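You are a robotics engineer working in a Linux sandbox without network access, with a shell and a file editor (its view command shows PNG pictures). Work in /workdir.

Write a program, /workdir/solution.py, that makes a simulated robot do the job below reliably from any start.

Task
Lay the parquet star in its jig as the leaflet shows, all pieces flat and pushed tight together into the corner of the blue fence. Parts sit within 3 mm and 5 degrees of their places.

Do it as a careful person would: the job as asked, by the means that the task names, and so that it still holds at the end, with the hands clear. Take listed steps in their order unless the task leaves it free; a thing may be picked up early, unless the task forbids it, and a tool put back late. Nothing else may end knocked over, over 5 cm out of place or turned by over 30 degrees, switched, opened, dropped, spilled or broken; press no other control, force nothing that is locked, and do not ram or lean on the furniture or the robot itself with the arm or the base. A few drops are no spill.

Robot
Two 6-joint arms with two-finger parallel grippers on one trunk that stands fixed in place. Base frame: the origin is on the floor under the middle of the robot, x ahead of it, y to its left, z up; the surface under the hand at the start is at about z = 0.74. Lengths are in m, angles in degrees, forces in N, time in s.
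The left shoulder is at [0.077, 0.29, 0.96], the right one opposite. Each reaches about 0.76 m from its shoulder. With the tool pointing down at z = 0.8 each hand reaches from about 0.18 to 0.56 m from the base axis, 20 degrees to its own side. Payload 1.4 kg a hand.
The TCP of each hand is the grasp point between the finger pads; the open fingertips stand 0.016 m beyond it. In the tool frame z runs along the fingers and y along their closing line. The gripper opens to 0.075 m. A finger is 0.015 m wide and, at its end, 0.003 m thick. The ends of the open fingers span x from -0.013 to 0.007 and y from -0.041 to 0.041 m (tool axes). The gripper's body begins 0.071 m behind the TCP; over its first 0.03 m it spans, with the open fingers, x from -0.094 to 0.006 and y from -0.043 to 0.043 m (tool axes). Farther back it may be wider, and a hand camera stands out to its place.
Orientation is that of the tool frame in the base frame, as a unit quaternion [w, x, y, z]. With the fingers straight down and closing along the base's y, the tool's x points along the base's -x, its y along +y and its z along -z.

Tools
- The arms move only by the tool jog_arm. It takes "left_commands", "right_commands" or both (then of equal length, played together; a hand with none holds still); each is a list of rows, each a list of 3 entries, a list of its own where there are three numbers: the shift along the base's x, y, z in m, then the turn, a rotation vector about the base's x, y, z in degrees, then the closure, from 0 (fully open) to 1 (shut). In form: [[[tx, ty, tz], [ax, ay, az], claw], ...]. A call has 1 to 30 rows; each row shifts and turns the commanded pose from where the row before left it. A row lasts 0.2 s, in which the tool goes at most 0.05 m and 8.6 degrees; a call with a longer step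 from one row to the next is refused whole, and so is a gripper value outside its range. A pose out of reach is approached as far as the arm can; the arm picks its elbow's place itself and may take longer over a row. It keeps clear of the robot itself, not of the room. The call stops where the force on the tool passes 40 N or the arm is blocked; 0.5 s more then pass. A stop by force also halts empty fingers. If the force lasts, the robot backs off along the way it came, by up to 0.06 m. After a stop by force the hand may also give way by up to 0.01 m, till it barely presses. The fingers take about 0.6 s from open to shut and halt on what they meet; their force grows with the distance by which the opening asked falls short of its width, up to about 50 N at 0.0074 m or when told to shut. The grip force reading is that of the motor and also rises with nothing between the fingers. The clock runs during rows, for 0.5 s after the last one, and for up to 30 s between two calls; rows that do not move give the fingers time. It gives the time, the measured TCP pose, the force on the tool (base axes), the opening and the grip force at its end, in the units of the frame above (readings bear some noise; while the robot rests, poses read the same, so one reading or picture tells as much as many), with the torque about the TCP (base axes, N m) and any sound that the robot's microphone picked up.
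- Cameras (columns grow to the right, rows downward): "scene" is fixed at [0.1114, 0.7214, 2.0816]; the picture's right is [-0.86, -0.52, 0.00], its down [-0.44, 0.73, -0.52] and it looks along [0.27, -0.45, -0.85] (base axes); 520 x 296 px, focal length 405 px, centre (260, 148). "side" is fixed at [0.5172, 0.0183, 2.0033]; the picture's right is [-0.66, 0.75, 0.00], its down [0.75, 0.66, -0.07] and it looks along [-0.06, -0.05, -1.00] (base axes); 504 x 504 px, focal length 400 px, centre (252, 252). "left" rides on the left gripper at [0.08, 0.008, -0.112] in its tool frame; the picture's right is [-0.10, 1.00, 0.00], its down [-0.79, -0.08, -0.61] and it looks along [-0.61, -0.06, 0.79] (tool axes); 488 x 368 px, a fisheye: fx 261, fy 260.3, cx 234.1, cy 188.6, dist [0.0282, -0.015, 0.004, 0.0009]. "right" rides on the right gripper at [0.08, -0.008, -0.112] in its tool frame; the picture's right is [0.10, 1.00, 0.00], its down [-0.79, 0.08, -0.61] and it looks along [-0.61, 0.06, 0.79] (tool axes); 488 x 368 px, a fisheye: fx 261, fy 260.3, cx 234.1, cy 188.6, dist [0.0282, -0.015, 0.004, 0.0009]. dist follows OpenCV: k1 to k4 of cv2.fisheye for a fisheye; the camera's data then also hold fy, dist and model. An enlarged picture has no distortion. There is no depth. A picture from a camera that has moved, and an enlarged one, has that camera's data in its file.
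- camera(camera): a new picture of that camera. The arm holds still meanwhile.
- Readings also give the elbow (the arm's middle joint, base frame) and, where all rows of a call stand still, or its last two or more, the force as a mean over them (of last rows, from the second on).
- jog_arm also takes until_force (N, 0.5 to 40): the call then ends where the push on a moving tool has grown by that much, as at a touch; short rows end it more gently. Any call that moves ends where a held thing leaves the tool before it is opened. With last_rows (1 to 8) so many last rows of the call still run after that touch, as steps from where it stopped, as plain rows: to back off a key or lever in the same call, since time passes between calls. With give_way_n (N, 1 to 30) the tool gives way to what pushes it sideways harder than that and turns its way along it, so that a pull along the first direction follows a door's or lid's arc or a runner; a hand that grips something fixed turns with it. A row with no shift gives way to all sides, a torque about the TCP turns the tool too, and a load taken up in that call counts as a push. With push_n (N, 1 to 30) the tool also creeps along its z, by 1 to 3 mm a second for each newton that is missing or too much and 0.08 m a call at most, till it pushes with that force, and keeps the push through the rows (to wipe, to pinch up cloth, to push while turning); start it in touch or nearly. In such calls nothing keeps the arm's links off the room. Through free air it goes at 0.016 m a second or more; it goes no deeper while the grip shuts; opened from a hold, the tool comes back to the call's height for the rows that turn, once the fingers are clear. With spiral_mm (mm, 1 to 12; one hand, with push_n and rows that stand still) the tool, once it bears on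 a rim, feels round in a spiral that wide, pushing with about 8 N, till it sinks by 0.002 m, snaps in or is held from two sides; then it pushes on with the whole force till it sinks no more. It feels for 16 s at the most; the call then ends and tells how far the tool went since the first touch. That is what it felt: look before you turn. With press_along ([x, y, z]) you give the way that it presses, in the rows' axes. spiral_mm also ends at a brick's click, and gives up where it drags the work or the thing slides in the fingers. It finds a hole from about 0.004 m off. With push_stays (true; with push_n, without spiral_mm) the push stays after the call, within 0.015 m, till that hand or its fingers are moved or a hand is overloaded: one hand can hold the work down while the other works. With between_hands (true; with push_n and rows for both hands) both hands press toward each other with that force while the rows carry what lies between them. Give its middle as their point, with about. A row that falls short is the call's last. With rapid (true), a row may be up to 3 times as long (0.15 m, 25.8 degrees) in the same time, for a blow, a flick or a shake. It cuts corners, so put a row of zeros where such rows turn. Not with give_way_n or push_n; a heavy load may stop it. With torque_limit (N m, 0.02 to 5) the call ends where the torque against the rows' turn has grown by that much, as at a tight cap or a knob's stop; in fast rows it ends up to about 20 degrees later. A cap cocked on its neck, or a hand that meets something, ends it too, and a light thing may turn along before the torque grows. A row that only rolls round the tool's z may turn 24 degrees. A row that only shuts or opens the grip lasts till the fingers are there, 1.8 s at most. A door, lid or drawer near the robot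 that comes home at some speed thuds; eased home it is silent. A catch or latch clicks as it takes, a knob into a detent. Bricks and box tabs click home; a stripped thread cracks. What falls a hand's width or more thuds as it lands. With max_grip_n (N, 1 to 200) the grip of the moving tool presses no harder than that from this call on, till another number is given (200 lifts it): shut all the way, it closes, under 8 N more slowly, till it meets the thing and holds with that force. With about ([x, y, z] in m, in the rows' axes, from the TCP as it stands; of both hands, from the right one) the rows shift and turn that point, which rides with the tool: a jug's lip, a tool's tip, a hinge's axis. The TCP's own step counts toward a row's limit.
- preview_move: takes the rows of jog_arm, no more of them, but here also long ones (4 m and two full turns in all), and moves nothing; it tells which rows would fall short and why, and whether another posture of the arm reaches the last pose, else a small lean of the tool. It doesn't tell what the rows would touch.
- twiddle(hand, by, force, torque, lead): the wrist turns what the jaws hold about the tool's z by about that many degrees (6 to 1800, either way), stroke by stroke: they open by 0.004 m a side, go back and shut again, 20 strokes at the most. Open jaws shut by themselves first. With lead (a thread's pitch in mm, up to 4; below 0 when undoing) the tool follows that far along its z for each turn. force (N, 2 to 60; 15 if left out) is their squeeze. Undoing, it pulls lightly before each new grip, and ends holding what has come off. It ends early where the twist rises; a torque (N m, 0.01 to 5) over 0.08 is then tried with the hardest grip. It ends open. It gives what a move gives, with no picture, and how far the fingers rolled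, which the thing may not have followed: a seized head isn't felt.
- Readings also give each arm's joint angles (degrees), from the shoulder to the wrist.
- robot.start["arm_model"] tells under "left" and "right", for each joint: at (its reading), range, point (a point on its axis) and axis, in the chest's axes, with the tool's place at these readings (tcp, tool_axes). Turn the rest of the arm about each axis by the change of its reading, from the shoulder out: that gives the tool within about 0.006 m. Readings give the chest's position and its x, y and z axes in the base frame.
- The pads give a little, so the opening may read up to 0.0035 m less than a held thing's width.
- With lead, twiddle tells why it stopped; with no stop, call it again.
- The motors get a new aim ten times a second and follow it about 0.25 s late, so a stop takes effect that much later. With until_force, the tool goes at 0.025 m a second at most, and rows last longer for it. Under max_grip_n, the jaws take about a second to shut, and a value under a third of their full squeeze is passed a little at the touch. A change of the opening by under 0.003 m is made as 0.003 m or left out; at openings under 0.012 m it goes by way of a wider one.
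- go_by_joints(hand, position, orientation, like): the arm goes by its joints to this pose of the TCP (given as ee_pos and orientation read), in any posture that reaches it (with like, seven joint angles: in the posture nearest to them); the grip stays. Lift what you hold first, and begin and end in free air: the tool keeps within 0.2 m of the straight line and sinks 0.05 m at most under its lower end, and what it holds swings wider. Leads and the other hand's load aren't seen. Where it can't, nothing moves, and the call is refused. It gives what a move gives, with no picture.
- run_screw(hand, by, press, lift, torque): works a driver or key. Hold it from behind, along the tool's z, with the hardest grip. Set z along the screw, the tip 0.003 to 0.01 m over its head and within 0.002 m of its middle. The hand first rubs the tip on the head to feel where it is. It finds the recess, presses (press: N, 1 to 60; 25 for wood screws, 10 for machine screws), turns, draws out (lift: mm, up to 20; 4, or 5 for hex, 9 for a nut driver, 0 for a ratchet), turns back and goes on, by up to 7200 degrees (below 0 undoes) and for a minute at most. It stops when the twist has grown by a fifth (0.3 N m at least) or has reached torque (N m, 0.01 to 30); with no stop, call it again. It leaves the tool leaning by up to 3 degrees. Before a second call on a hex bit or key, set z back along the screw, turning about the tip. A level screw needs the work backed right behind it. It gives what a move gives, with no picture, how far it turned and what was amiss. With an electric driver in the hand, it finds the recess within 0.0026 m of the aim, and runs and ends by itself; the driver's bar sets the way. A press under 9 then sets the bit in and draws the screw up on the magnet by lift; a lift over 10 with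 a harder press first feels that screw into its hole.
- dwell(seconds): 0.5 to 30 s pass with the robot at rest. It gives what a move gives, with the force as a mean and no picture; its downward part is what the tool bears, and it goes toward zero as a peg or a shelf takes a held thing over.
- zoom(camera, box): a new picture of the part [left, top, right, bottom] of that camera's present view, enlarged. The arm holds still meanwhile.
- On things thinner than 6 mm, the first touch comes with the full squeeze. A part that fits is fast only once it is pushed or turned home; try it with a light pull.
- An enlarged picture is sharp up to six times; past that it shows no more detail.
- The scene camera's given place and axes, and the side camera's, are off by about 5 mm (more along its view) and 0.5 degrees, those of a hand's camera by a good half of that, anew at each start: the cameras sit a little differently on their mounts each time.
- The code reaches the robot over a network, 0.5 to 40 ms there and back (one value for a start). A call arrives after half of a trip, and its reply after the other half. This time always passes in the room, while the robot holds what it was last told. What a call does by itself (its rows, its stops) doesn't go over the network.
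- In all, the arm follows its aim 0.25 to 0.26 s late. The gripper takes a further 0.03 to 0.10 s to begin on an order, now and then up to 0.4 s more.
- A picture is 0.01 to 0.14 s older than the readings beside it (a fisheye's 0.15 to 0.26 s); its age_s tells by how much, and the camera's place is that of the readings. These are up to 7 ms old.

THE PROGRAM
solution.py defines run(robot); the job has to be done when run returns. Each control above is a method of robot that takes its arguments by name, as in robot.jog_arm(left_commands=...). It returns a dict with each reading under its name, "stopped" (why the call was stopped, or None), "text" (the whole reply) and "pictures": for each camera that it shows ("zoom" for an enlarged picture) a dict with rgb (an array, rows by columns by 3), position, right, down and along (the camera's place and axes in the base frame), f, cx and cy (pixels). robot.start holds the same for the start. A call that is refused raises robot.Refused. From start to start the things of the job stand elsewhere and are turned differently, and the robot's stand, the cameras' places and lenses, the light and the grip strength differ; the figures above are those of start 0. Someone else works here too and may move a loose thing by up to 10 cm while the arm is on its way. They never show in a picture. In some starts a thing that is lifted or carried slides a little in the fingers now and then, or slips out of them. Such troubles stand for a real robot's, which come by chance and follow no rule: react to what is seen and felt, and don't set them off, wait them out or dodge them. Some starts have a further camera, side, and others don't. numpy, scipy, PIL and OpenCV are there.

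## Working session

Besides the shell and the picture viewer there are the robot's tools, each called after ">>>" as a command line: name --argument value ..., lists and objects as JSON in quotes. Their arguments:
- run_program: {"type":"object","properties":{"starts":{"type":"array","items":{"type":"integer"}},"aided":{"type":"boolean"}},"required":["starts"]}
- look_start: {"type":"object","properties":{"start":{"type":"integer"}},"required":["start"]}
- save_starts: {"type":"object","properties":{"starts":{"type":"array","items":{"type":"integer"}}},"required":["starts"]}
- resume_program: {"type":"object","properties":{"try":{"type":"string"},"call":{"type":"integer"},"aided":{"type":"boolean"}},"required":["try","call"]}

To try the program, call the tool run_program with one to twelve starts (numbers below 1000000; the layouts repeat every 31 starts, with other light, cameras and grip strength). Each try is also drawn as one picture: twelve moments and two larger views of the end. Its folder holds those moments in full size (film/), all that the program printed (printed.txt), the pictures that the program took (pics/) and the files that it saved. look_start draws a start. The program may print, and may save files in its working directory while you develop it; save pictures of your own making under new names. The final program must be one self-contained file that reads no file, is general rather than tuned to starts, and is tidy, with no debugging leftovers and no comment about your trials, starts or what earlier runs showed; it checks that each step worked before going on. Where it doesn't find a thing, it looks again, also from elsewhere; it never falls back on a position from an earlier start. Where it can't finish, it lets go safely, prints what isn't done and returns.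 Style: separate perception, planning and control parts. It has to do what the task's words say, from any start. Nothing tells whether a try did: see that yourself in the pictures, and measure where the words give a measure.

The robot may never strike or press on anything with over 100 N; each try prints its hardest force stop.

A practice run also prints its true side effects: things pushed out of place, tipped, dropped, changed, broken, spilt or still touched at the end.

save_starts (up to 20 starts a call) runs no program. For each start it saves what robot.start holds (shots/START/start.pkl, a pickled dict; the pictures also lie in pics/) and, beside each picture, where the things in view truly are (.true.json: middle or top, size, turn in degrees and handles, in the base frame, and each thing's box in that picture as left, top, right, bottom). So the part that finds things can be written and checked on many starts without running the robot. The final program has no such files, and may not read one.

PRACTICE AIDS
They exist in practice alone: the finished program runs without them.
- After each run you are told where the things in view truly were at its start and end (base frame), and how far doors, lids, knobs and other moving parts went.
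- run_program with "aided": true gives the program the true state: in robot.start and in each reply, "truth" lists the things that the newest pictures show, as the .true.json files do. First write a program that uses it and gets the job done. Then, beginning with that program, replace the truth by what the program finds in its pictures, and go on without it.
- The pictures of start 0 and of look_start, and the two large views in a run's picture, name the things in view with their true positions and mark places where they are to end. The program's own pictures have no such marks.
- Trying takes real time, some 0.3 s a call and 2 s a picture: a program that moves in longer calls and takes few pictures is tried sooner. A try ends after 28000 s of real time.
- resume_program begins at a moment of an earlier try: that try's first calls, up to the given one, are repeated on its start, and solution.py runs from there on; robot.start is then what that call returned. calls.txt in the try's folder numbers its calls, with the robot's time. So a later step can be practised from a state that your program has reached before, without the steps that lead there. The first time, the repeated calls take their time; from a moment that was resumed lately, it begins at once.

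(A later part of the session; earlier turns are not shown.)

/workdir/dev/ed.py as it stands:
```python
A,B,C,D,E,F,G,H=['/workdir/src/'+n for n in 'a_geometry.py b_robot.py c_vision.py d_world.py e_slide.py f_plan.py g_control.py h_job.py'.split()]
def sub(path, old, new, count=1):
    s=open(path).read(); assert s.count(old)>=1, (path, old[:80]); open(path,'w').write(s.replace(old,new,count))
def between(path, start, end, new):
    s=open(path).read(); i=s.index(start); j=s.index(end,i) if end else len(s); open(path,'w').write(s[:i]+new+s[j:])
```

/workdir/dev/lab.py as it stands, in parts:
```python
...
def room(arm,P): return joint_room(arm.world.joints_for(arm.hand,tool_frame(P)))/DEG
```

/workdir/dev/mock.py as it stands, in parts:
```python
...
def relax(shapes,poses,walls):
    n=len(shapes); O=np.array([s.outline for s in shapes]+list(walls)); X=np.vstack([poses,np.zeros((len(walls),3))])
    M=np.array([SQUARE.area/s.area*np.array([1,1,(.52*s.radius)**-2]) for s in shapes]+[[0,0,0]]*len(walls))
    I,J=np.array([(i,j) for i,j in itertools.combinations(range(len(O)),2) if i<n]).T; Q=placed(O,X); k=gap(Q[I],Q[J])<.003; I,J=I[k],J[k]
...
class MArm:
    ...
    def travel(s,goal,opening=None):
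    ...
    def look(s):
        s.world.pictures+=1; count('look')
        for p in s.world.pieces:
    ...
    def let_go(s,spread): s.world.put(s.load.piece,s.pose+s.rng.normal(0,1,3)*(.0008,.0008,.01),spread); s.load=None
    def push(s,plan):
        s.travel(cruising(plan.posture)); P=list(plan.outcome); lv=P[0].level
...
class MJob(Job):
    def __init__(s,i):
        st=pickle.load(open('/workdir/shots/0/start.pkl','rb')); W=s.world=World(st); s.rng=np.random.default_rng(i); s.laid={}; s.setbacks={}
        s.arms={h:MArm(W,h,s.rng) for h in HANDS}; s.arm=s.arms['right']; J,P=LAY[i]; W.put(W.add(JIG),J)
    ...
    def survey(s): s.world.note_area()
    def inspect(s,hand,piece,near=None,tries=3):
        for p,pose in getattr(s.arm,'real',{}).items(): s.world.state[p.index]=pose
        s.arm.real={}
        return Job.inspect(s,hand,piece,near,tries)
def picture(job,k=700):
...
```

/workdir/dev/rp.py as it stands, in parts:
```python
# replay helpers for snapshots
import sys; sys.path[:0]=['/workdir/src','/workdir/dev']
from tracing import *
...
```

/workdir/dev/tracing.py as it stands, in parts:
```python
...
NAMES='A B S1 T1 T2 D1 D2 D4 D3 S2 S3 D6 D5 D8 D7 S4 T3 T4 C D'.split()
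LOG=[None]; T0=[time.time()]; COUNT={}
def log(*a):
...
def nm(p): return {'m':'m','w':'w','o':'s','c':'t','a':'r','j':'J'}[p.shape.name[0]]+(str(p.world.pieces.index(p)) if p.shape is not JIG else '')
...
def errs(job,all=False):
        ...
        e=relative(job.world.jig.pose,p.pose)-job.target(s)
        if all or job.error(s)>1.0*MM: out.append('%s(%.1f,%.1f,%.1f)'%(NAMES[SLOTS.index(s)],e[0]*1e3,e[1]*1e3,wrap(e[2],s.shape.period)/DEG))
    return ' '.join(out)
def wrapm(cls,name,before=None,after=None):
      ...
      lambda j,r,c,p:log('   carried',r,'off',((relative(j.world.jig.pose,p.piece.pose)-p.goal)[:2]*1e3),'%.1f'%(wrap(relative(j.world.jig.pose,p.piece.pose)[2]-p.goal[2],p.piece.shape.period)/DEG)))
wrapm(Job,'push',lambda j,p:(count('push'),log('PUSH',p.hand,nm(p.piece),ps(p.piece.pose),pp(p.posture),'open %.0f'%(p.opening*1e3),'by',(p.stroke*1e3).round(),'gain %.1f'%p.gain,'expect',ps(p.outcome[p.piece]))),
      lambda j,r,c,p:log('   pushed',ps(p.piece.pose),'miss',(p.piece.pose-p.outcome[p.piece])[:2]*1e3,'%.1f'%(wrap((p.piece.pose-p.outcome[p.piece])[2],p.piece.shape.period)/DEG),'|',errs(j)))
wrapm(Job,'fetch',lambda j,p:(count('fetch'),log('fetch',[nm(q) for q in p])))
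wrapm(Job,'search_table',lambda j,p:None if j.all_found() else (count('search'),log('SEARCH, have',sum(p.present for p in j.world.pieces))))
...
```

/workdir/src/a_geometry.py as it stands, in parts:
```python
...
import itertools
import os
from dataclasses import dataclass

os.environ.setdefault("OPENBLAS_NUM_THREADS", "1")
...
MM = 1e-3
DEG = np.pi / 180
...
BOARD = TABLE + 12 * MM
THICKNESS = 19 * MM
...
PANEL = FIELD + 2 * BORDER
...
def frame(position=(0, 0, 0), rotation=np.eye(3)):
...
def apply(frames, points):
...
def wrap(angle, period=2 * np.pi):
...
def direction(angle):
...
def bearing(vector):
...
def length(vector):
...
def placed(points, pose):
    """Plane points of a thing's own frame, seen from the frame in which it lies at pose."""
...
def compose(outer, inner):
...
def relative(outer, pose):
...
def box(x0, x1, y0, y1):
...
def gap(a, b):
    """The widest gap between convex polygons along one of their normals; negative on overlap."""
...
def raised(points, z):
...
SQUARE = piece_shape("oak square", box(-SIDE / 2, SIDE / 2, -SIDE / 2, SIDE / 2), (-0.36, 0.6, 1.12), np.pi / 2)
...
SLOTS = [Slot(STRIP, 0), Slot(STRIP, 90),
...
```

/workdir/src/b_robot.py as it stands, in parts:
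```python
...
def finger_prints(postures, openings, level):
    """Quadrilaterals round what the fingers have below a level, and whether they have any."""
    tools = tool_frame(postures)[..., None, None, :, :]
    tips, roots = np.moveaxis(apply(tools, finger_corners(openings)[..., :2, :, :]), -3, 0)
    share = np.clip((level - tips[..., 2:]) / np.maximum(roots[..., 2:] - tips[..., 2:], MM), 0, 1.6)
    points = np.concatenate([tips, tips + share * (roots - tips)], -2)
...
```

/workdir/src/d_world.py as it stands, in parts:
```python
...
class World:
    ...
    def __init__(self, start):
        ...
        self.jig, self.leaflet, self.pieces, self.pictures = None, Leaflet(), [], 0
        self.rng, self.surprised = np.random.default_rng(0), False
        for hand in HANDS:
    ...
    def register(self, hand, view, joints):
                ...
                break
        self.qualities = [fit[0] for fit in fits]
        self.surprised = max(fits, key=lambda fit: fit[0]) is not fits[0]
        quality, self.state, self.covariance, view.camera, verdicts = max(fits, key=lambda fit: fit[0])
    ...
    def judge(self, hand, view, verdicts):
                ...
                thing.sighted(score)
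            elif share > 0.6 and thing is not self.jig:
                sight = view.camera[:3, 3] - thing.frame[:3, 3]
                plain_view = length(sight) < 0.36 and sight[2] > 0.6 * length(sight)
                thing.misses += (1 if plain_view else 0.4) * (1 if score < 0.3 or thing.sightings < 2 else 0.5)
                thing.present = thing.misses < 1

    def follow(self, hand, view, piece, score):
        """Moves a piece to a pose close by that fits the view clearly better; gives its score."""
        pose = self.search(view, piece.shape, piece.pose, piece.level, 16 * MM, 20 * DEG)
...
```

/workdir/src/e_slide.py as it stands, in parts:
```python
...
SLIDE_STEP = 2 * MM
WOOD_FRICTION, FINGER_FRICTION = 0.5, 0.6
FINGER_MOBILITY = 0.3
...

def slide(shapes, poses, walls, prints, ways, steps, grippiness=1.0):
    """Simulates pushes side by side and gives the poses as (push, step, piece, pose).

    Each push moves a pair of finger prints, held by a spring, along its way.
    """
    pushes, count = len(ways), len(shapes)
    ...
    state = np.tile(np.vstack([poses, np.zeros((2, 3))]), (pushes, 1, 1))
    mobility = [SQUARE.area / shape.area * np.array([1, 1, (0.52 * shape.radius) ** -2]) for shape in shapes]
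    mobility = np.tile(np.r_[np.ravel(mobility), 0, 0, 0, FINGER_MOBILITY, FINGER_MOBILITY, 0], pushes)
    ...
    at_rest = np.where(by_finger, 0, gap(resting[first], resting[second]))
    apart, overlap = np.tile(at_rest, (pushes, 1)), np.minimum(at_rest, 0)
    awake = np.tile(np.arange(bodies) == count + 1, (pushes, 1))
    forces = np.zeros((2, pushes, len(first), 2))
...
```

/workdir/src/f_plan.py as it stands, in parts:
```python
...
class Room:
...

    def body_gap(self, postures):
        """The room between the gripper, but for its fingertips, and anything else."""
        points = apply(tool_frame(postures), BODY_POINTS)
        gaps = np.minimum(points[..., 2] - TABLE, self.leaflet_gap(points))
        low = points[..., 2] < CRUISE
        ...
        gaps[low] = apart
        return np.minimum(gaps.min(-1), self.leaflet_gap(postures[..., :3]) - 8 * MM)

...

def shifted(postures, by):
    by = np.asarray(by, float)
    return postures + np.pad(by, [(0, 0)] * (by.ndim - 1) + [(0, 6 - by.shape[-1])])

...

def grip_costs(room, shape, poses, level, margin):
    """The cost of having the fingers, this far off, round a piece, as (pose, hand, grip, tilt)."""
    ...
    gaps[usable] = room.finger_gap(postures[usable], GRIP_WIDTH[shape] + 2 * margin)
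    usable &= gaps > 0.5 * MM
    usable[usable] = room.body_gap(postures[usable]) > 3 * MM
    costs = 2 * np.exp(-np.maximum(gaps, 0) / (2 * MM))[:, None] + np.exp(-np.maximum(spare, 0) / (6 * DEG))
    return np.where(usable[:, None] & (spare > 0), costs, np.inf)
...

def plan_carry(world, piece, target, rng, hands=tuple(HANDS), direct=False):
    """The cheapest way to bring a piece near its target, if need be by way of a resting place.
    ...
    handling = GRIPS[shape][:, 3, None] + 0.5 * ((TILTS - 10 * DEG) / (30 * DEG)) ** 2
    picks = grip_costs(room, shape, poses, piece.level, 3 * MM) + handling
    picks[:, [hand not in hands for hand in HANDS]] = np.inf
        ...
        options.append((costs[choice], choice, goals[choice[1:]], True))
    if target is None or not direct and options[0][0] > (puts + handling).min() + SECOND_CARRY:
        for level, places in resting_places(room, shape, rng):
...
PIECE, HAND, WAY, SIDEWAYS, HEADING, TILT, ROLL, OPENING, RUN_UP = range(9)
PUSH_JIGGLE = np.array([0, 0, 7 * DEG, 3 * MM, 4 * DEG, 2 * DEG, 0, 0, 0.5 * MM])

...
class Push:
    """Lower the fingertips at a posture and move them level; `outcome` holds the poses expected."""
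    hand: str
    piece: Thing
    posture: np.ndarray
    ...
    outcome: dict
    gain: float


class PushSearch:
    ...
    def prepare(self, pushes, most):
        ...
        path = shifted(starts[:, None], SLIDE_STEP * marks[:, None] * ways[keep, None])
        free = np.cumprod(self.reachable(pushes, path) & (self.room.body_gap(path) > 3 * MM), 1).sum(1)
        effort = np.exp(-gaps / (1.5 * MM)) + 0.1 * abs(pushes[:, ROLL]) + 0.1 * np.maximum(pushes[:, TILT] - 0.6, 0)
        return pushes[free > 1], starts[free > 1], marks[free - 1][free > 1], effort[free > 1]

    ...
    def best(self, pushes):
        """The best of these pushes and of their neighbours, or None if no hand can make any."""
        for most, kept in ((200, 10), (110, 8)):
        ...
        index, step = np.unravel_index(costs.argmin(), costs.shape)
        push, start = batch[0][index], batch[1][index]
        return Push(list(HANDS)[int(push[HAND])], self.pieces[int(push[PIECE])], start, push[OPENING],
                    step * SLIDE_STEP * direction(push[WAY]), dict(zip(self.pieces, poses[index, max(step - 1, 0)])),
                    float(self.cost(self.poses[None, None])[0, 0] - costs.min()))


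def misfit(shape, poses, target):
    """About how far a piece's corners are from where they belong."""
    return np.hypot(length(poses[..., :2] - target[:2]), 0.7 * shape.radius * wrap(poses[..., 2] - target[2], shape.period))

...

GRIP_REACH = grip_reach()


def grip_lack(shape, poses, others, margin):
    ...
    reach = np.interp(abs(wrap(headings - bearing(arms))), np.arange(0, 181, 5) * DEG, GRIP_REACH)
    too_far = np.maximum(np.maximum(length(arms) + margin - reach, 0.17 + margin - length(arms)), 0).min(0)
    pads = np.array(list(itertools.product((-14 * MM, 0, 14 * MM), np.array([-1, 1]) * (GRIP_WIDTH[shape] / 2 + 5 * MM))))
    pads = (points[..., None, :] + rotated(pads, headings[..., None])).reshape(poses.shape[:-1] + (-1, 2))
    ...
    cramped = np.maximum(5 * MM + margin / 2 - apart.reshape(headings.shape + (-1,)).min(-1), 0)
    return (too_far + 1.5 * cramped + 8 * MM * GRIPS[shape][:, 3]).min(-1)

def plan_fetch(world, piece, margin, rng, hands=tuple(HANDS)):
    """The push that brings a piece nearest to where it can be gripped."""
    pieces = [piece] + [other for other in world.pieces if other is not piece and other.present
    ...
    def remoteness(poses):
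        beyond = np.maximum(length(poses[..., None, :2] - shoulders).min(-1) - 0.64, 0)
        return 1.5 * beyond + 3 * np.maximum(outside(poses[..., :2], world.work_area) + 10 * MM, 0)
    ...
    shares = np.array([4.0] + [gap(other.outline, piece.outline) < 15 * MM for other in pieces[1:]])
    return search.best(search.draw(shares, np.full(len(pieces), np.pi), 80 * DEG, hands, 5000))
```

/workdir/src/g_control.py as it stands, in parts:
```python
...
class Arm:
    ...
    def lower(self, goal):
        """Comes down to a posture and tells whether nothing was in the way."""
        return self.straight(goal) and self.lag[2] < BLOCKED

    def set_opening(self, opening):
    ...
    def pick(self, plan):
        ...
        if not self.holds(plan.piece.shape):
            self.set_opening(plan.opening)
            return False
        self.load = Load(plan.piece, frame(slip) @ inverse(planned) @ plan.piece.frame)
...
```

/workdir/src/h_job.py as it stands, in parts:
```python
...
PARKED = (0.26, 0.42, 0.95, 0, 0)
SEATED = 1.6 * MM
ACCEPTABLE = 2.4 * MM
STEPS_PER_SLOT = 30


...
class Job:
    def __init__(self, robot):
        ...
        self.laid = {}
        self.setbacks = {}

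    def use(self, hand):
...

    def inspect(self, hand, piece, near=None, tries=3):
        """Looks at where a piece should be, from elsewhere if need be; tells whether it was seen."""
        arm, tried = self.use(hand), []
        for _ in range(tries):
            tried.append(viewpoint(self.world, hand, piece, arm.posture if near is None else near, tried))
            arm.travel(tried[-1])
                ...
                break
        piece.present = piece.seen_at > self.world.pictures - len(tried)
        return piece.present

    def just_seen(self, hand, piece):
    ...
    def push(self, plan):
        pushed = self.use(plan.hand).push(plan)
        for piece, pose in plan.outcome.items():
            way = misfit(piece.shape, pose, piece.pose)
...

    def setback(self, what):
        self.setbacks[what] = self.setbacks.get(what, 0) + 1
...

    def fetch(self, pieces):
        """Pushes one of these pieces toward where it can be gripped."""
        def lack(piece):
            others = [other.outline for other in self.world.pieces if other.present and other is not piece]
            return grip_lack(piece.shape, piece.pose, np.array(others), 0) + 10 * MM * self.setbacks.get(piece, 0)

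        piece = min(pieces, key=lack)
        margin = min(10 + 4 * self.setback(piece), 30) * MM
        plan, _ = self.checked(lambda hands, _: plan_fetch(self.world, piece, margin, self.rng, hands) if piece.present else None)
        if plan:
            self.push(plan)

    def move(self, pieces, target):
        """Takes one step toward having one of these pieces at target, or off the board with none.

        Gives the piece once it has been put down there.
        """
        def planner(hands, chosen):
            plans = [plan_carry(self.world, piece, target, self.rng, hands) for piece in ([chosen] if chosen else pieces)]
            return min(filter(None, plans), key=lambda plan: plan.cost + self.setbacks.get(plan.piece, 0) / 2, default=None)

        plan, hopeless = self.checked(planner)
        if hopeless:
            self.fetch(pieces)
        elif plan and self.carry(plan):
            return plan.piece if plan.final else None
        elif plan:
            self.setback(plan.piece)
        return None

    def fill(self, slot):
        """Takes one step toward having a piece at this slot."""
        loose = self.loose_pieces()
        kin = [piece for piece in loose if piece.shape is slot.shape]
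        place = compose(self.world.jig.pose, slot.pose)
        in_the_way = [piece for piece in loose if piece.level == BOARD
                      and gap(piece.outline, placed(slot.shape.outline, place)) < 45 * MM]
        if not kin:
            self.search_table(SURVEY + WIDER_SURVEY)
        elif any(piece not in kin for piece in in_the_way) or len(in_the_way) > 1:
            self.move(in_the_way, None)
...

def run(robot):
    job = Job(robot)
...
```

```bash
cd /workdir; python - <<'E'
import sys; sys.path[:0]=['/workdir/dev']
from ed import *
# slide
sub(E,"WOOD_FRICTION, FINGER_FRICTION = 0.5, 0.6","WOOD_FRICTION, FINGER_FRICTION = 0.5, 0.35\nFRICTION_RADIUS = 0.78")
sub(E,"(0.52 * shape.radius)","(FRICTION_RADIUS * shape.radius)")
sub(E,"grippiness=1.0):","grippiness=1.0, parting=0.0):")
sub(E,"""held by a spring, along its way.
""","""held by a spring, along its way. Overlaps at the start
    are kept unless they are less than `parting`.
""")
sub(E,"np.minimum(at_rest, 0)\n","at_rest * (at_rest < -parting)\n")
sub(E,"np.tile(np.arange(bodies) == count + 1, (pushes, 1))","np.tile((np.arange(bodies) == count + 1) | (parting > 0), (pushes, 1))")
open(E,'a').write('''

def part_overlaps(world):
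    """Shifts the estimates of pieces on the board that reach a little into each other or the fence."""
    pieces = [piece for piece in world.pieces if piece.present and piece.level == BOARD]
    if pieces:
        fences, no_fingers = [placed(fence, world.jig.pose) for fence in FENCES], np.array([[box(8, 9, 8, 9)] * 2])
        poses = slide([piece.shape for piece in pieces], [piece.pose for piece in pieces], fences,
                      no_fingers, np.array([(1.0, 0)]), 3, grippiness=0, parting=3 * MM)[0, -1]
        for piece, pose in zip(pieces, poses):
            world.loosen(piece, pose - piece.pose)
            world.state[piece.index] = pose
''')
# world
between(D,"            elif share > 0.6 and thing is not self.jig:","    def follow",'''            elif share > 0.6 and thing is not self.jig:
                sight = view.camera[:3, 3] - thing.frame[:3, 3]
                plain_view = length(sight) < 0.36 and sight[2] > 0.72 * length(sight)
                doubtful = thing.sightings < 2
                thing.misses += (1 if plain_view else 0.4 * doubtful) * (1 if score < 0.3 or doubtful else 0.5)
                thing.present = thing.misses < 1

''')
sub(D,"        self.qualities = [fit[0] for fit in fits]\n","")
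sub(D,"self.rng, self.surprised = np.random.default_rng(0), False","self.rng, self.surprised, self.mishaps = np.random.default_rng(0), False, []")
# plan
sub(F,'''

def shifted(''','''
    def misgiving(self, postures):
        """A cost for postures like those at which a hand has failed before."""
        costs = np.zeros(postures.shape[:-1])
        for failed in self.world.mishaps:
            costs += 3 * np.exp(-(length(postures[..., :3] - failed[:3]) / (10 * MM)) ** 2
                                - (length(wrap(postures[..., 3:] - failed[3:])) / (15 * DEG)) ** 2)
        return costs


def shifted(''')
sub(F,"def grip_costs(room, shape, poses, level, margin):","def grip_costs(room, shape, poses, level, margin, least_gap=0.5 * MM):")
sub(F,"usable &= gaps > 0.5 * MM","usable &= gaps > least_gap")
sub(F,"least_gap=0.5 * MM","clearance=0.5 * MM"); sub(F,"gaps > least_gap","gaps > clearance")
sub(F,"""    costs = 2 * np.exp(-np.maximum(gaps, 0) / (2 * MM))[:, None] + np.exp(""","""    costs = 2 * np.exp(-np.maximum(gaps - clearance, 0) / (2 * MM)) + room.misgiving(postures)
    costs = costs[:, None] + np.exp(""")
sub(F,"piece.level, 3 * MM) + handling","piece.level, 3 * MM, clearance) + handling")
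sub(F,"hands=tuple(HANDS), direct=False):","hands=tuple(HANDS), clearance=2.5 * MM):")
sub(F,"if target is None or not direct and options","if target is None or options")
sub(F,"        return pushes[free > 1], starts","        effort += self.room.misgiving(starts)\n        return pushes[free > 1], starts")
sub(F,"""    too_far = np.maximum(np.maximum(length(arms) + margin - reach, 0.17 + margin - length(arms)), 0).min(0)""",
"""    too_near = TRUNK_CORNER[0] + HAND_BALLS[0, 3] + margin - points[..., 0] - 0.05 * np.minimum(np.cos(headings), 0.3) + 0.02
    out_of_reach = np.maximum(np.maximum((length(arms) + margin - reach).min(0), too_near), 0)""")
sub(F,"(too_far + 1.5","(out_of_reach + 1.5")
# control
sub(G,"""        return self.straight(goal) and self.lag[2] < BLOCKED
""","""        free = self.straight(goal) and self.lag[2] < BLOCKED
        if not free:
            self.world.mishaps.append(goal)
        return free
""")
sub(G,"""            self.set_opening(plan.opening)
            return False""","""            self.world.mishaps.append(plan.posture)
            self.set_opening(plan.opening)
            return False""")
E
cat > dev/t47.py <<'E'
from rp import *
W=pickle.load(open('/workdir/runs/019_start65/world.pkl','rb')); W.mishaps=[]; W.state[W.jig.index[:2]]+=MM
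def show():
    o=[]
    for s in SLOTS:
        p=min([p for p in W.pieces if p.present and p.shape is s.shape],key=lambda p:misfit(s.shape,relative(W.jig.pose,p.pose),s.pose)); e=relative(W.jig.pose,p.pose)-s.pose
        o.append('%s(%.1f,%.1f,%.1f)'%(NAMES[SLOTS.index(s)],e[0]*1e3,e[1]*1e3,wrap(e[2],s.shape.period)/DEG))
    print(' '.join(o))
show(); t=time.time(); part_overlaps(W); print(time.time()-t); show()
R=Room(W); R.prisms=R.prisms[:1]
for h in range(0,181,30):
    xs=np.arange(.2,.4,.005); P=posture(np.c_[xs,0*xs+.25,0*xs+.747][:,None],h*DEG,TILTS); ok=(R.joint_room('left',P)>0).any(1); print(h,xs[ok].min() if ok.any() else None,end='; ')
E
cd dev; python t47.py
```

```text
A(-0.8,0.9,-0.1) B(0.6,-0.1,-0.0) S1(0.2,-0.3,0.4) T1(-1.1,-0.6,-0.0) T2(0.3,-0.6,-0.1) D1(-0.7,-0.1,-0.1) D2(0.1,-0.1,-0.6) D4(-0.2,-0.3,-0.2) D3(-2.4,0.0,-0.2) S2(-0.8,0.0,-0.1) S3(-2.3,-0.6,0.1) D6(0.6,-0.3,-0.1) D5(-1.1,-1.7,-0.1) D8(-0.8,0.2,-0.6) D7(-0.3,1.0,0.6) S4(0.3,0.1,0.6) T3(-1.8,-1.3,0.1) T4(-2.0,-1.0,0.1) C(1.2,-1.9,-0.2) D(-1.6,-2.2,0.4)
0.006882667541503906
A(-0.3,-0.4,-0.2) B(-0.5,0.1,0.0) S1(0.0,-0.2,-0.2) T1(-0.8,-0.5,-0.2) T2(-0.0,-0.2,-0.2) D1(-0.2,-0.0,-0.2) D2(-0.0,0.0,-0.2) D4(-0.2,0.0,0.1) D3(-1.6,-0.1,-0.4) S2(-0.7,-0.2,-0.3) S3(-2.2,-0.1,0.2) D6(-0.0,-0.0,0.2) D5(-0.6,-1.7,-0.2) D8(-1.1,0.1,0.1) D7(-0.6,0.1,0.7) S4(-0.3,-0.1,0.7) T3(-1.7,-1.3,0.3) T4(-2.0,-1.0,0.1) C(-0.3,-2.2,-0.2) D(-1.9,-1.9,0.2)
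0 0.2; 30 0.21000000000000002; 60 0.23000000000000004; 90 0.26000000000000006; 120 None; 150 None; 180 None; 
```

```bash
cd /workdir; python - <<'E'
import sys; sys.path[:0]=['/workdir/dev']
from ed import *
between(F,"    too_near = TRUNK","    pads = np","    out_of_reach = np.maximum(np.maximum((length(arms) - reach).min(0), NEAREST_GRIP - points[..., 0]) + margin, 0)\n")
sub(F,"GRIP_REACH = grip_reach()\n","GRIP_REACH = grip_reach()\nNEAREST_GRIP = 0.26\n")
sub(F,".min(-1) - 0.64, 0)",".min(-1) - 0.7 + 4 * margin, 0)")
sub(F,"""    return search.best(search.draw(shares, np.full(len(pieces), np.pi), 80 * DEG, hands, 5000))""",
"""    return search.best(search.draw(shares, np.full(len(pieces), np.pi), 80 * DEG, hands, 5000))""")
sub(F,'''        """The best of these pushes and of their neighbours, or None if no hand can make any."""''','''        """The best of these pushes and of their neighbours, or None if none is worth making."""''')
between(F,"        push, start = batch[0][index], batch[1][index]","def misfit",'''        push, start = batch[0][index], batch[1][index]
        gain = float(self.cost(self.poses[None, None])[0, 0] - costs.min())
        if gain < LEAST_GAIN:
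            return None
        return Push(list(HANDS)[int(push[HAND])], self.pieces[int(push[PIECE])], start, push[OPENING],
                    step * SLIDE_STEP * direction(push[WAY]), dict(zip(self.pieces, poses[index, max(step - 1, 0)])), gain)


''')
sub(F,"PUSH_JIGGLE =","LEAST_GAIN = 0.4\nPUSH_JIGGLE =")
sub(H,'''SEATED = 1.6 * MM
ACCEPTABLE = 2.4 * MM
STEPS_PER_SLOT = 30
''','''# The error that a laid piece may keep, by the number of tries that did not lessen it.
ALLOWANCES = np.array([1.5, 1.8, 2.4, 2.4, 2.4, 2.4, 3, 3, 4]) * MM
STEPS_PER_SLOT = 40
''')
sub(H,"""        piece.present = piece.seen_at > self.world.pictures - len(tried)
""","""        piece.present = piece.seen_at > self.world.pictures - len(tried)
        part_overlaps(self.world)
""")
sub(H,"        self.setbacks = {}\n","        self.setbacks = Counter()\n")
sub(A,"import os\n","import os\nfrom collections import Counter\n")
between(H,"    def setback(self, what):","def run(robot)",'''    def fetch(self, pieces):
        """Pushes one of these pieces toward where it can be gripped."""
        def lack(piece):
            others = [other.outline for other in self.world.pieces if other.present and other is not piece]
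            return grip_lack(piece.shape, piece.pose, np.array(others), 0) + 10 * MM * self.setbacks[piece]

        piece = min(pieces, key=lack)
        self.setbacks[piece] += 1
        margin = min(10 + 4 * self.setbacks[piece], 30) * MM
        plan, _ = self.checked(lambda hands, _: plan_fetch(self.world, piece, margin, self.rng, hands) if piece.present else None)
        if plan:
            self.push(plan)

    def move(self, pieces, target):
        """Takes one step toward having one of these pieces at target, or off the board with none.

        Gives the piece once it has been put down there.
        """
        def planner(hands, chosen):
            plans = [plan_carry(self.world, piece, target, self.rng, hands, 2.5 * MM if self.setbacks[piece] < 5 else MM)
                     for piece in ([chosen] if chosen else pieces)]
            return min(filter(None, plans), key=lambda plan: plan.cost + self.setbacks[plan.piece] / 2, default=None)

        plan, hopeless = self.checked(planner)
        if hopeless:
            self.fetch(pieces)
        elif plan and self.carry(plan):
            return plan.piece if plan.final else None
        elif plan:
            self.setbacks[plan.piece] += 1
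        return None

    def fill(self, slot):
        """Takes one step toward having a piece at this slot."""
        loose = self.loose_pieces()
        kin = [piece for piece in loose if piece.shape is slot.shape]
        place = compose(self.world.jig.pose, slot.pose)
        in_the_way = [piece for piece in loose if piece.level == BOARD
                      and gap(piece.outline, placed(slot.shape.outline, place)) < 45 * MM]
        nearly_there = [piece for piece in in_the_way if piece in kin and misfit(slot.shape, piece.pose, place) < 25 * MM]
        if not kin:
            self.search_table(SURVEY + WIDER_SURVEY)
        elif nearly_there:
            self.laid[slot] = nearly_there[0]
        elif any(piece not in kin for piece in in_the_way) or len(in_the_way) > 1:
            self.move(in_the_way, None)
        elif piece := self.move(in_the_way or kin, self.target(slot)):
            self.laid[slot] = piece

    def lay_anew(self, slot):
        """Tries to lift a piece that pushing does not seat, and to put it down again."""
        piece = self.laid.pop(slot)
        for _ in range(3):
            if piece.present and self.move([piece], self.target(slot)):
                self.laid[slot] = piece
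                return

    def excess(self, slot):
        """A laid piece's error as a share of what it may keep."""
        return self.error(slot) / self.tolerance(slot) / ALLOWANCES[min(self.setbacks[slot], len(ALLOWANCES) - 1)]

    def tighten(self):
        """Takes one step toward having the laid pieces in their places; tells whether any was left."""
        def planner(hands, _):
            targets = {piece: (compose(self.world.jig.pose, self.target(slot)), 0.6 * MM * self.tolerance(slot) ** 1.5)
                       for slot, piece in self.laid.items() if piece.present}
            return plan_seating(self.world, targets, self.rng, hands)

        worst = max(self.laid, key=self.excess)
        if self.excess(worst) < 1:
            return False
        errors = {slot: self.error(slot) for slot in self.laid}
        plan, hopeless = self.checked(planner)
        if plan:
            self.push(plan)
        elif hopeless:
            self.world.loosen(self.laid[worst], UNSURE / 8)
            self.inspect(self.arm.hand, self.laid[worst], shunned=[self.arm.posture])
        if max(error - self.error(slot) for slot, error in errors.items() if error > errors[worst] / 2) < 0.6 * MM + errors[worst] / 10:
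            self.setbacks[worst] += 1
            if self.setbacks[worst] % 4 == 0 and self.excess(worst) > 1:
                self.lay_anew(worst)
        return True

    def check_laid(self):
        """Looks for laid pieces that have gone missing, and forgets those that have left the board."""
        for slot, piece in list(self.laid.items()):
            if not (piece.present or self.inspect(self.arm.hand, piece)) or piece.level != BOARD:
                del self.laid[slot]

    def complete(self, slots):
        """Works till these slots are filled and tight."""
        for _ in range(STEPS_PER_SLOT):
            self.check_laid()
            empty = [slot for slot in slots if slot not in self.laid]
            if empty:
                self.fill(empty[0])
            elif not self.tighten():
                return
        raise Unfinished(f"piece {len(slots)} of {len(SLOTS)} ({slots[-1].shape.name}) could not be laid")

    def review(self):
        """Looks over the whole star anew, from several sides."""
        for piece in self.laid.values():
            self.world.loosen(piece, UNSURE / 10)
        for slot in SLOTS:
            self.setbacks[slot] = 0
            if slot.shape is SQUARE:
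                piece = self.laid[slot]
                self.inspect("left" if slot.pose[1] > -PANEL / 2 else "right", piece)

    def do(self):
        self.survey()
        for count in range(1, len(SLOTS) + 1):
            self.complete(SLOTS[:count])
        self.review()
        self.complete(SLOTS)


''')
sub(H,"def inspect(self, hand, piece, near=None, tries=3):","def inspect(self, hand, piece, near=None, shunned=()):")
sub(H,"for _ in range(tries):","for _ in range(3):")
sub(H,"arm.posture if near is None else near, tried))","arm.posture if near is None else near, [*shunned, *tried]))")
sub('/workdir/dev/mock.py',"def inspect(s,hand,piece,near=None,tries=3):","def inspect(s,hand,piece,near=None,shunned=()):")
sub('/workdir/dev/mock.py',"near,tries)","near,shunned)")
sub('/workdir/dev/mock.py',"s.setbacks={}","s.setbacks=Counter()")
sub('/workdir/dev/mock.py',"(.52*s.radius)","(.78*s.radius)")
sub('/workdir/dev/mock.py',"s.world.pictures+=1; count('look')","s.world.pictures+=1; count('look'); s.world.surprised=False")
sub('/workdir/dev/tracing.py',"wrapm(Job,'fetch'","wrapm(Job,'lay_anew',lambda j,s:(count('anew'),log('ANEW',NAMES[SLOTS.index(s)],errs(j))))\nwrapm(Job,'review',None,lambda j,r,c:log('REVIEW',errs(j)))\nwrapm(Job,'fetch'")
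E
cd dev; export OPENBLAS_NUM_THREADS=1; (timeout 560 python mock.py 0 2 9 15 19 > /tmp/m1.txt 2>&1 &) ; timeout 560 python mock.py 10 17 20 22 23 > /tmp/m2.txt 2>&1; sleep 5; cat /tmp/m1.txt /tmp/m2.txt
```

```text
0 DONE {'look': 97, 'carry': 21, 'push': 35, 'fetch': 11} cpu 66 max err 1.2
2 DONE {'look': 96, 'carry': 20, 'push': 38, 'fetch': 18} cpu 62 max err 1.1
9 DONE {'look': 88, 'carry': 22, 'push': 29, 'fetch': 4} cpu 54 max err 1.2
15 DONE {'look': 85, 'carry': 21, 'push': 28, 'fetch': 5} cpu 54 max err 1.1
19 UNFINISHED piece 18 of 20 (cherry triangle) could not be laid {'look': 69, 'carry': 18, 'push': 26, 'fetch': 41} cpu 52 max err 1.2
10 DONE {'look': 93, 'carry': 20, 'push': 37, 'fetch': 27} cpu 68 max err 1.1
17 DONE {'look': 90, 'carry': 21, 'push': 29, 'fetch': 3} cpu 54 max err 1.4
20 DONE {'look': 96, 'carry': 21, 'push': 32, 'fetch': 16} cpu 64 max err 1.8
22 DONE {'look': 96, 'carry': 20, 'push': 38, 'fetch': 19} cpu 61 max err 1.6
23 DONE {'look': 85, 'carry': 20, 'push': 28, 'fetch': 4} cpu 54 max err 1.1
```

```bash
cd /workdir; for i in 19 10 2; do echo "--- $i"; grep -E "fetch|PUSH|=====" /tmp/mock/$i.txt | awk '/=====/{h=$0;f=0;next} /fetch/{if(!f)print h; f=1; p=1; print; next} p{print; p=0}' | sed -E 's/^ *[0-9]+ //' | cut -c1-150 | uniq -c | tail -14; done; cp /tmp/mock/19.png /tmp/a.png
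```

```text
--- 19
      1 ===== B
      1 fetch ['r13', 'r18', 'r19']
      1 PUSH right r13 (611,-228,-93) (600,-358,748 h10 t24 r0) open 0 by [-30.  52.] gain 10.0 expect (607,-190,-103)
      1 ===== T4
      1 fetch ['t9']
      1 PUSH left t9 (782,442,-83) (787,389,749 h11 t57 r-68) open 0 by [-6. 36.] gain 13.5 expect (776,458,-100)
      1 fetch ['t9']
      1 PUSH left t9 (774,459,-101) (787,423,749 h26 t58 r-65) open 0 by [-40.  62.] gain 24.0 expect (753,510,-140)
      2 fetch ['t9']
      1 PUSH left t9 (753,512,-139) (751,544,748 h30 t53 r-83) open 0 by [ -3. -36.] gain 5.2 expect (759,494,-142)
      1 fetch ['t9']
      1 PUSH left t9 (760,494,-140) (756,524,750 h24 t59 r-60) open 0 by [ 21. -52.] gain 7.7 expect (772,452,-159)
     35 fetch ['t9']
      1 UNFINISHED piece 18 of 20 (cherry triangle) could not be laid {'look': 69, 'carry': 18, 'push': 26, 'fetch': 41} cpu 52
--- 10
      1 fetch ['s8']
      1 PUSH left s8 (770,373,106) (780,336,750 h14 t61 r54) open 0 by [-26.  35.] gain 5.6 expect (757,402,86)
      1 fetch ['s8']
      1 PUSH left s8 (758,404,86) (789,366,750 h11 t59 r-55) open 0 by [-49.  47.] gain 13.9 expect (732,445,93)
      1 fetch ['s8']
      1 PUSH left s8 (717,451,76) (773,424,748 h5 t52 r77) open 0 by [-79.  30.] gain 27.8 expect (672,487,27)
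      1 ===== C
      1 fetch ['r13', 'r19']
      1 PUSH right r13 (617,-330,96) (646,-271,749 h1 t32 r0) open 0 by [-39. -15.] gain 11.9 expect (594,-342,103)
      1 ===== D
      1 fetch ['r19']
      1 PUSH right r19 (695,-457,92) (729,-398,750 h-2 t46 r0) open 0 by [-84.  -2.] gain 40.2 expect (637,-460,112)
      1 ===== D
      1 DONE {'look': 93, 'carry': 20, 'push': 37, 'fetch': 27} cpu 68
--- 2
      1 PUSH left t9 (767,346,8) (781,318,750 h11 t55 r-50) open 0 by [-15.  19.] gain 3.6 expect (761,358,7)
      1 fetch ['t9']
      1 PUSH left t9 (761,361,7) (737,330,750 h3 t45 r-40) open 0 by [-59.  60.] gain 3.7 expect (759,367,-7)
      1 fetch ['t9']
      1 PUSH left t9 (759,366,-6) (779,340,748 h11 t55 r80) open 0 by [-15.  46.] gain 7.9 expect (746,399,12)
      1 fetch ['t9']
      1 PUSH left t9 (746,402,12) (745,376,750 h9 t47 r47) open 0 by [-76.  35.] gain 4.3 expect (742,411,-3)
      1 fetch ['t9']
      1 PUSH left t9 (741,411,-4) (763,448,749 h5 t54 r64) open 0 by [-17. -82.] gain 14.9 expect (732,338,10)
      1 ===== C
      1 fetch ['r17', 'r19']
      1 PUSH left r19 (635,413,76) (661,529,750 h7 t51 r0) open 0 by [ 17. -64.] gain 10.3 expect (642,371,65)
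      1 ===== D
      1 DONE {'look': 96, 'carry': 20, 'push': 38, 'fetch': 18} cpu 62
```

View /tmp/a.png

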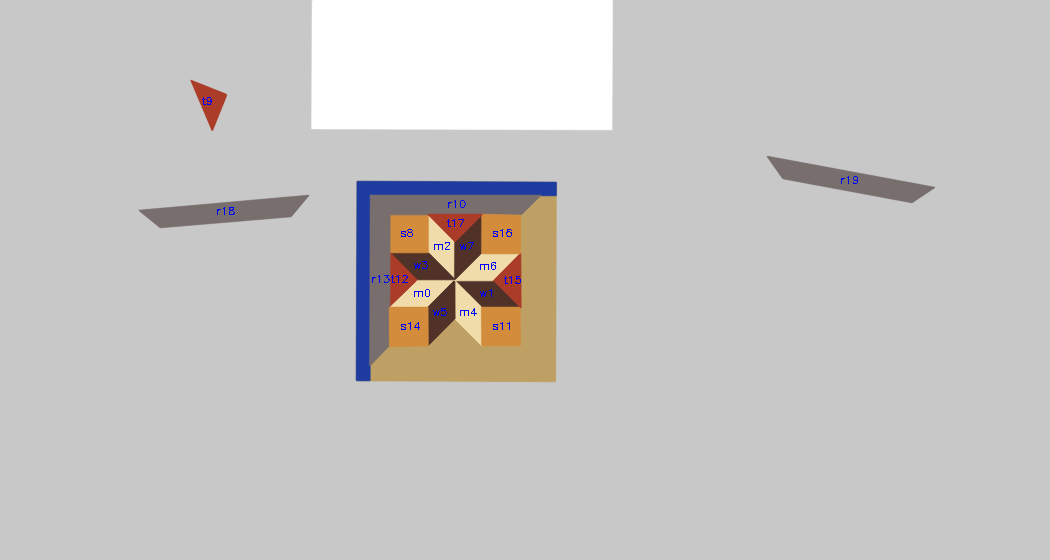

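```bash
cd /workdir; cat > dev/t48.py <<'E'
from tracing import *
LAY=pickle.load(open('/workdir/dev/layouts.pkl','rb'))
for i,(J,P) in LAY.items():
    o=[]
    for n,p in P:
        r=min(length(p[:2]-shoulder(h)[:2]) for h in HANDS)
        if r>.665: o.append('%s(%.0f,%.0f) %.0f'%(n[0],p[0]*1e3,p[1]*1e3,r*1e3))
    if o: print(i,' '.join(o))
radii=np.arange(.5,.8,.002)
for roll in (0,90,180):
  for t in (35,45,55,62,68,74):
    P=posture(raised(shoulder('left')[:2]+np.outer(radii,(1,0)),TABLE+THICKNESS+.002),0,t*DEG,roll*DEG); ok=joint_room(backward('left',tool_frame(P)))>DEG
    if ok.any(): print(roll,t,'reach %.0f'%(radii[ok].max()*1e3),'body z %.0f'%((apply(tool_frame(P[0]),BODY_POINTS)[:,2].min()-TABLE)*1e3),end=' | ')
  print()
E
cd dev; python t48.py
```

```text
Traceback (most recent call last):
  File "/workdir/dev/t48.py", line 1, in <module>
    from tracing import *
  File "/workdir/dev/tracing.py", line 3, in <module>
    import h_job as H
ModuleNotFoundError: No module named 'h_job'
```

```bash
cd /workdir/dev; sed -i '1s/.*/from rp import */' t48.py; python t48.py
```

```text
1 m(725,-295) 665
2 c(769,308) 709
5 a(755,289) 695 a(723,-419) 673
6 o(754,-290) 694
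10 o(792,345) 733
15 o(737,-388) 683 a(730,-613) 740
16 c(747,-226) 691
17 a(773,351) 715
19 c(782,442) 735
20 c(754,477) 716 o(757,-154) 712
21 o(749,-249) 691
22 c(781,161) 734
23 c(763,-215) 708
24 o(787,390) 733
25 w(772,271) 713
27 w(794,231) 737
29 o(770,357) 712 o(760,-239) 703
30 c(739,-279) 680
0 35 reach 640 body z 64 | 0 45 reach 680 body z 37 | 0 55 reach 714 body z 9 | 0 62 reach 734 body z -11 | 0 68 reach 746 body z -27 | 0 74 reach 756 body z -43 | 
90 35 reach 674 body z 48 | 90 45 reach 708 body z 33 | 90 55 reach 734 body z 18 | 90 62 reach 748 body z 7 | 90 68 reach 754 body z -1 | 90 74 reach 758 body z -10 | 
```

```bash
cd /workdir; python - <<'E'
import sys; sys.path[:0]=['/workdir/dev']
from ed import *
sub(F,'''    """Lower the fingertips at a posture and move them level; `outcome` holds the poses expected."""''',
'''    """Lower the fingertips at a posture and move them level; `outcome` holds the poses expected.

    In a drag they press on the piece's top."""''')
sub(F,"    gain: float\n","    gain: float\n    drag: bool = False\n")
sub(F,'''

def misfit(''','''
    def best_drag(self, hands):
        """The best way to draw the first piece along a free path with a fingertip on its top."""
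        piece, steps = self.pieces[0], np.arange(self.steps + 1)
        strokes = SLIDE_STEP * steps[:, None] * direction(np.arange(0, 360, 10) * DEG)[:, None]
        poses = np.tile(self.poses, strokes.shape[:2] + (1, 1))
        poses[:, :, 0, :2] += strokes
        gaps = Room(self.room.world, but=piece).piece_gap(piece.shape, poses[:, :, 0], self.level)
        free = np.cumprod(gaps > min(gaps[0, 0], 3 * MM) - 0.3 * MM, 1)
        costs = np.where(free, self.cost(poses) + 0.025 * steps, np.inf)
        best = np.unravel_index(costs.argmin(), costs.shape)
        gain, way = costs[0, 0] - costs[best], strokes[best[0], 1] / SLIDE_STEP
        point, stroke = raised(piece.pose[:2] + 4 * MM * way, self.level + THICKNESS), strokes[best] + DRAG_SLACK * way
        touch = fingertip_on(self.room, point, stroke, hands) if gain > 2 else None
        return touch and Push(touch[0], piece, *touch[1:], stroke, {piece: poses[best][0]}, gain, drag=True)


def fingertip_on(room, point, stroke, hands):
    """The hand, posture and opening with which a fingertip best rests on a point and makes a stroke."""
    options = []
    for hand, (roll, opening) in itertools.product(hands, ((0, 0), (np.pi / 2, MAX_OPENING), (-np.pi / 2, MAX_OPENING))):
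        aside, tilt = np.array(list(itertools.product(np.arange(-20, 21, 5), np.arange(45 if roll else 0, 70, 2)))).T * DEG
        postures = posture(np.zeros(3), bearing(point[:2] - shoulder(hand)[:2]) + aside, tilt, roll)
        tips = apply(tool_frame(postures), finger_corners(opening)[:, 0].reshape(-1, 3))
        lowest = tips[..., 2:] < tips[..., 2:].min(1, keepdims=True) + MM
        postures = shifted(postures, point - (tips * lowest).sum(1) / lowest.sum(1))
        path = shifted(postures, np.linspace(0, 1, 4)[:, None, None] * stroke)
        spare, gaps = room.joint_room(hand, path).min(0), room.body_gap(path, opening).min(0)
        costs = np.exp(-spare / (5 * DEG)) + np.exp(-gaps / (8 * MM)) + 0.5 * tilt + 1e3 * (gaps < 3 * MM)
        options.append((costs.min(), hand, postures[costs.argmin()], opening))
    cost, *touch = min(options, key=lambda option: option[0])
    return touch if cost < 4 else None


def misfit(''')
sub(F,"LEAST_GAIN = 0.4\n","LEAST_GAIN = 0.4\nDRAG_SLACK = 7 * MM\n")
sub(F,"    def body_gap(self, postures):","    def body_gap(self, postures, openings=MAX_OPENING):")
sub(F,"""        points = apply(tool_frame(postures), BODY_POINTS)
""","""        tools = tool_frame(postures)
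        points, fingers = apply(tools, BODY_POINTS), apply(tools[..., None, :, :], finger_corners(openings)[..., 0, :, :])
""")
sub(F,"self.leaflet_gap(postures[..., :3]) - 8 * MM)","self.leaflet_gap(fingers).min((-1, -2)))")
sub(F,"self.room.body_gap(path) > 3 * MM","self.room.body_gap(path, pushes[:, [OPENING]]) > 3 * MM")
sub(F,"room.body_gap(postures[usable]) > 3 * MM","room.body_gap(postures[usable], GRIP_WIDTH[shape] + 2 * margin) > 3 * MM")
sub(F,"""    return search.best(search.draw(shares, np.full(len(pieces), np.pi), 80 * DEG, hands, 5000))""",
"""    plans = search.best(search.draw(shares, np.full(len(pieces), np.pi), 80 * DEG, hands, 5000)), search.best_drag(hands)
    trust_in_drags = 0.3 if piece.shape is STRIP else 0.9
    return max(filter(None, plans), key=lambda plan: plan.gain * (trust_in_drags if plan.drag else 1), default=None)""")
sub(F,'"""The push that brings a piece nearest to where it can be gripped."""','"""The push or drag that brings a piece nearest to where it can be gripped."""')
open(G,'a').write('''
    def drag(self, plan):
        """Draws a piece along by its top; the arm's give sets the force."""
        if not self.travel(cruising(plan.posture), plan.opening):
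            return False
        depth = np.interp(length(plan.posture[:2] - shoulder(self.hand)[:2]), (0.4, 0.7), (4 * MM, 11 * MM))
        return self.straight(shifted(plan.posture, (0, 0, -depth))) and self.straight(shifted(self.posture, plan.stroke), 6 * MM)
''')
sub(H,"        pushed = self.use(plan.hand).push(plan)\n","        arm = self.use(plan.hand)\n        pushed = arm.drag(plan) if plan.drag else arm.push(plan)\n")
sub('/workdir/dev/tracing.py',"log('PUSH',p.hand","log('DRAG' if p.drag else 'PUSH',p.hand")
sub('/workdir/dev/mock.py',"    def push(s,plan):","""    def drag(s,plan):
        s.travel(cruising(plan.posture)); s.real=dict(plan.outcome); s.posture=shifted(plan.posture,plan.stroke); return True
    def push(s,plan):""")
E
cat > solution.py <<'E'
import sys; sys.path[:0]=['/workdir/dev','/workdir/src']
import real
from real import *
def run(robot):
    os.makedirs('snap',exist_ok=True); LOG[0]=open('log.txt','w'); job=Job(robot); job.survey(); W=job.world
    far=lambda p:min(length(p.pose[:2]-shoulder(h)[:2]) for h in HANDS)
    p=max([p for p in W.pieces if p.present],key=far); log('=====',nm(p),'%.0f'%(far(p)*1e3),len(W.pieces))
    slot=next(s for s in SLOTS if s.shape is p.shape)
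    for k in range(10):
        if not p.present or job.move([p],slot.pose): break
    print(k,p.present)
E
cd dev; timeout 500 python mock.py 19 10; grep -hE "DRAG" /tmp/mock/{19,10}.txt
```

```text
19 DONE {'look': 87, 'carry': 22, 'push': 30, 'fetch': 5} cpu 58 max err 1.5
10 DONE {'look': 85, 'carry': 20, 'push': 29, 'fetch': 4} cpu 59 max err 1.2
  38 DRAG left t9 (782,442,-83) (794,449,794 h26 t63 r-90) open 75 by [-90. -16.] gain 68.9 expect (699,428,-83)
  32 DRAG left s8 (792,345,91) (805,343,795 h-6 t65 r90) open 75 by [-91.   0.] gain 60.4 expect (708,345,91)
```

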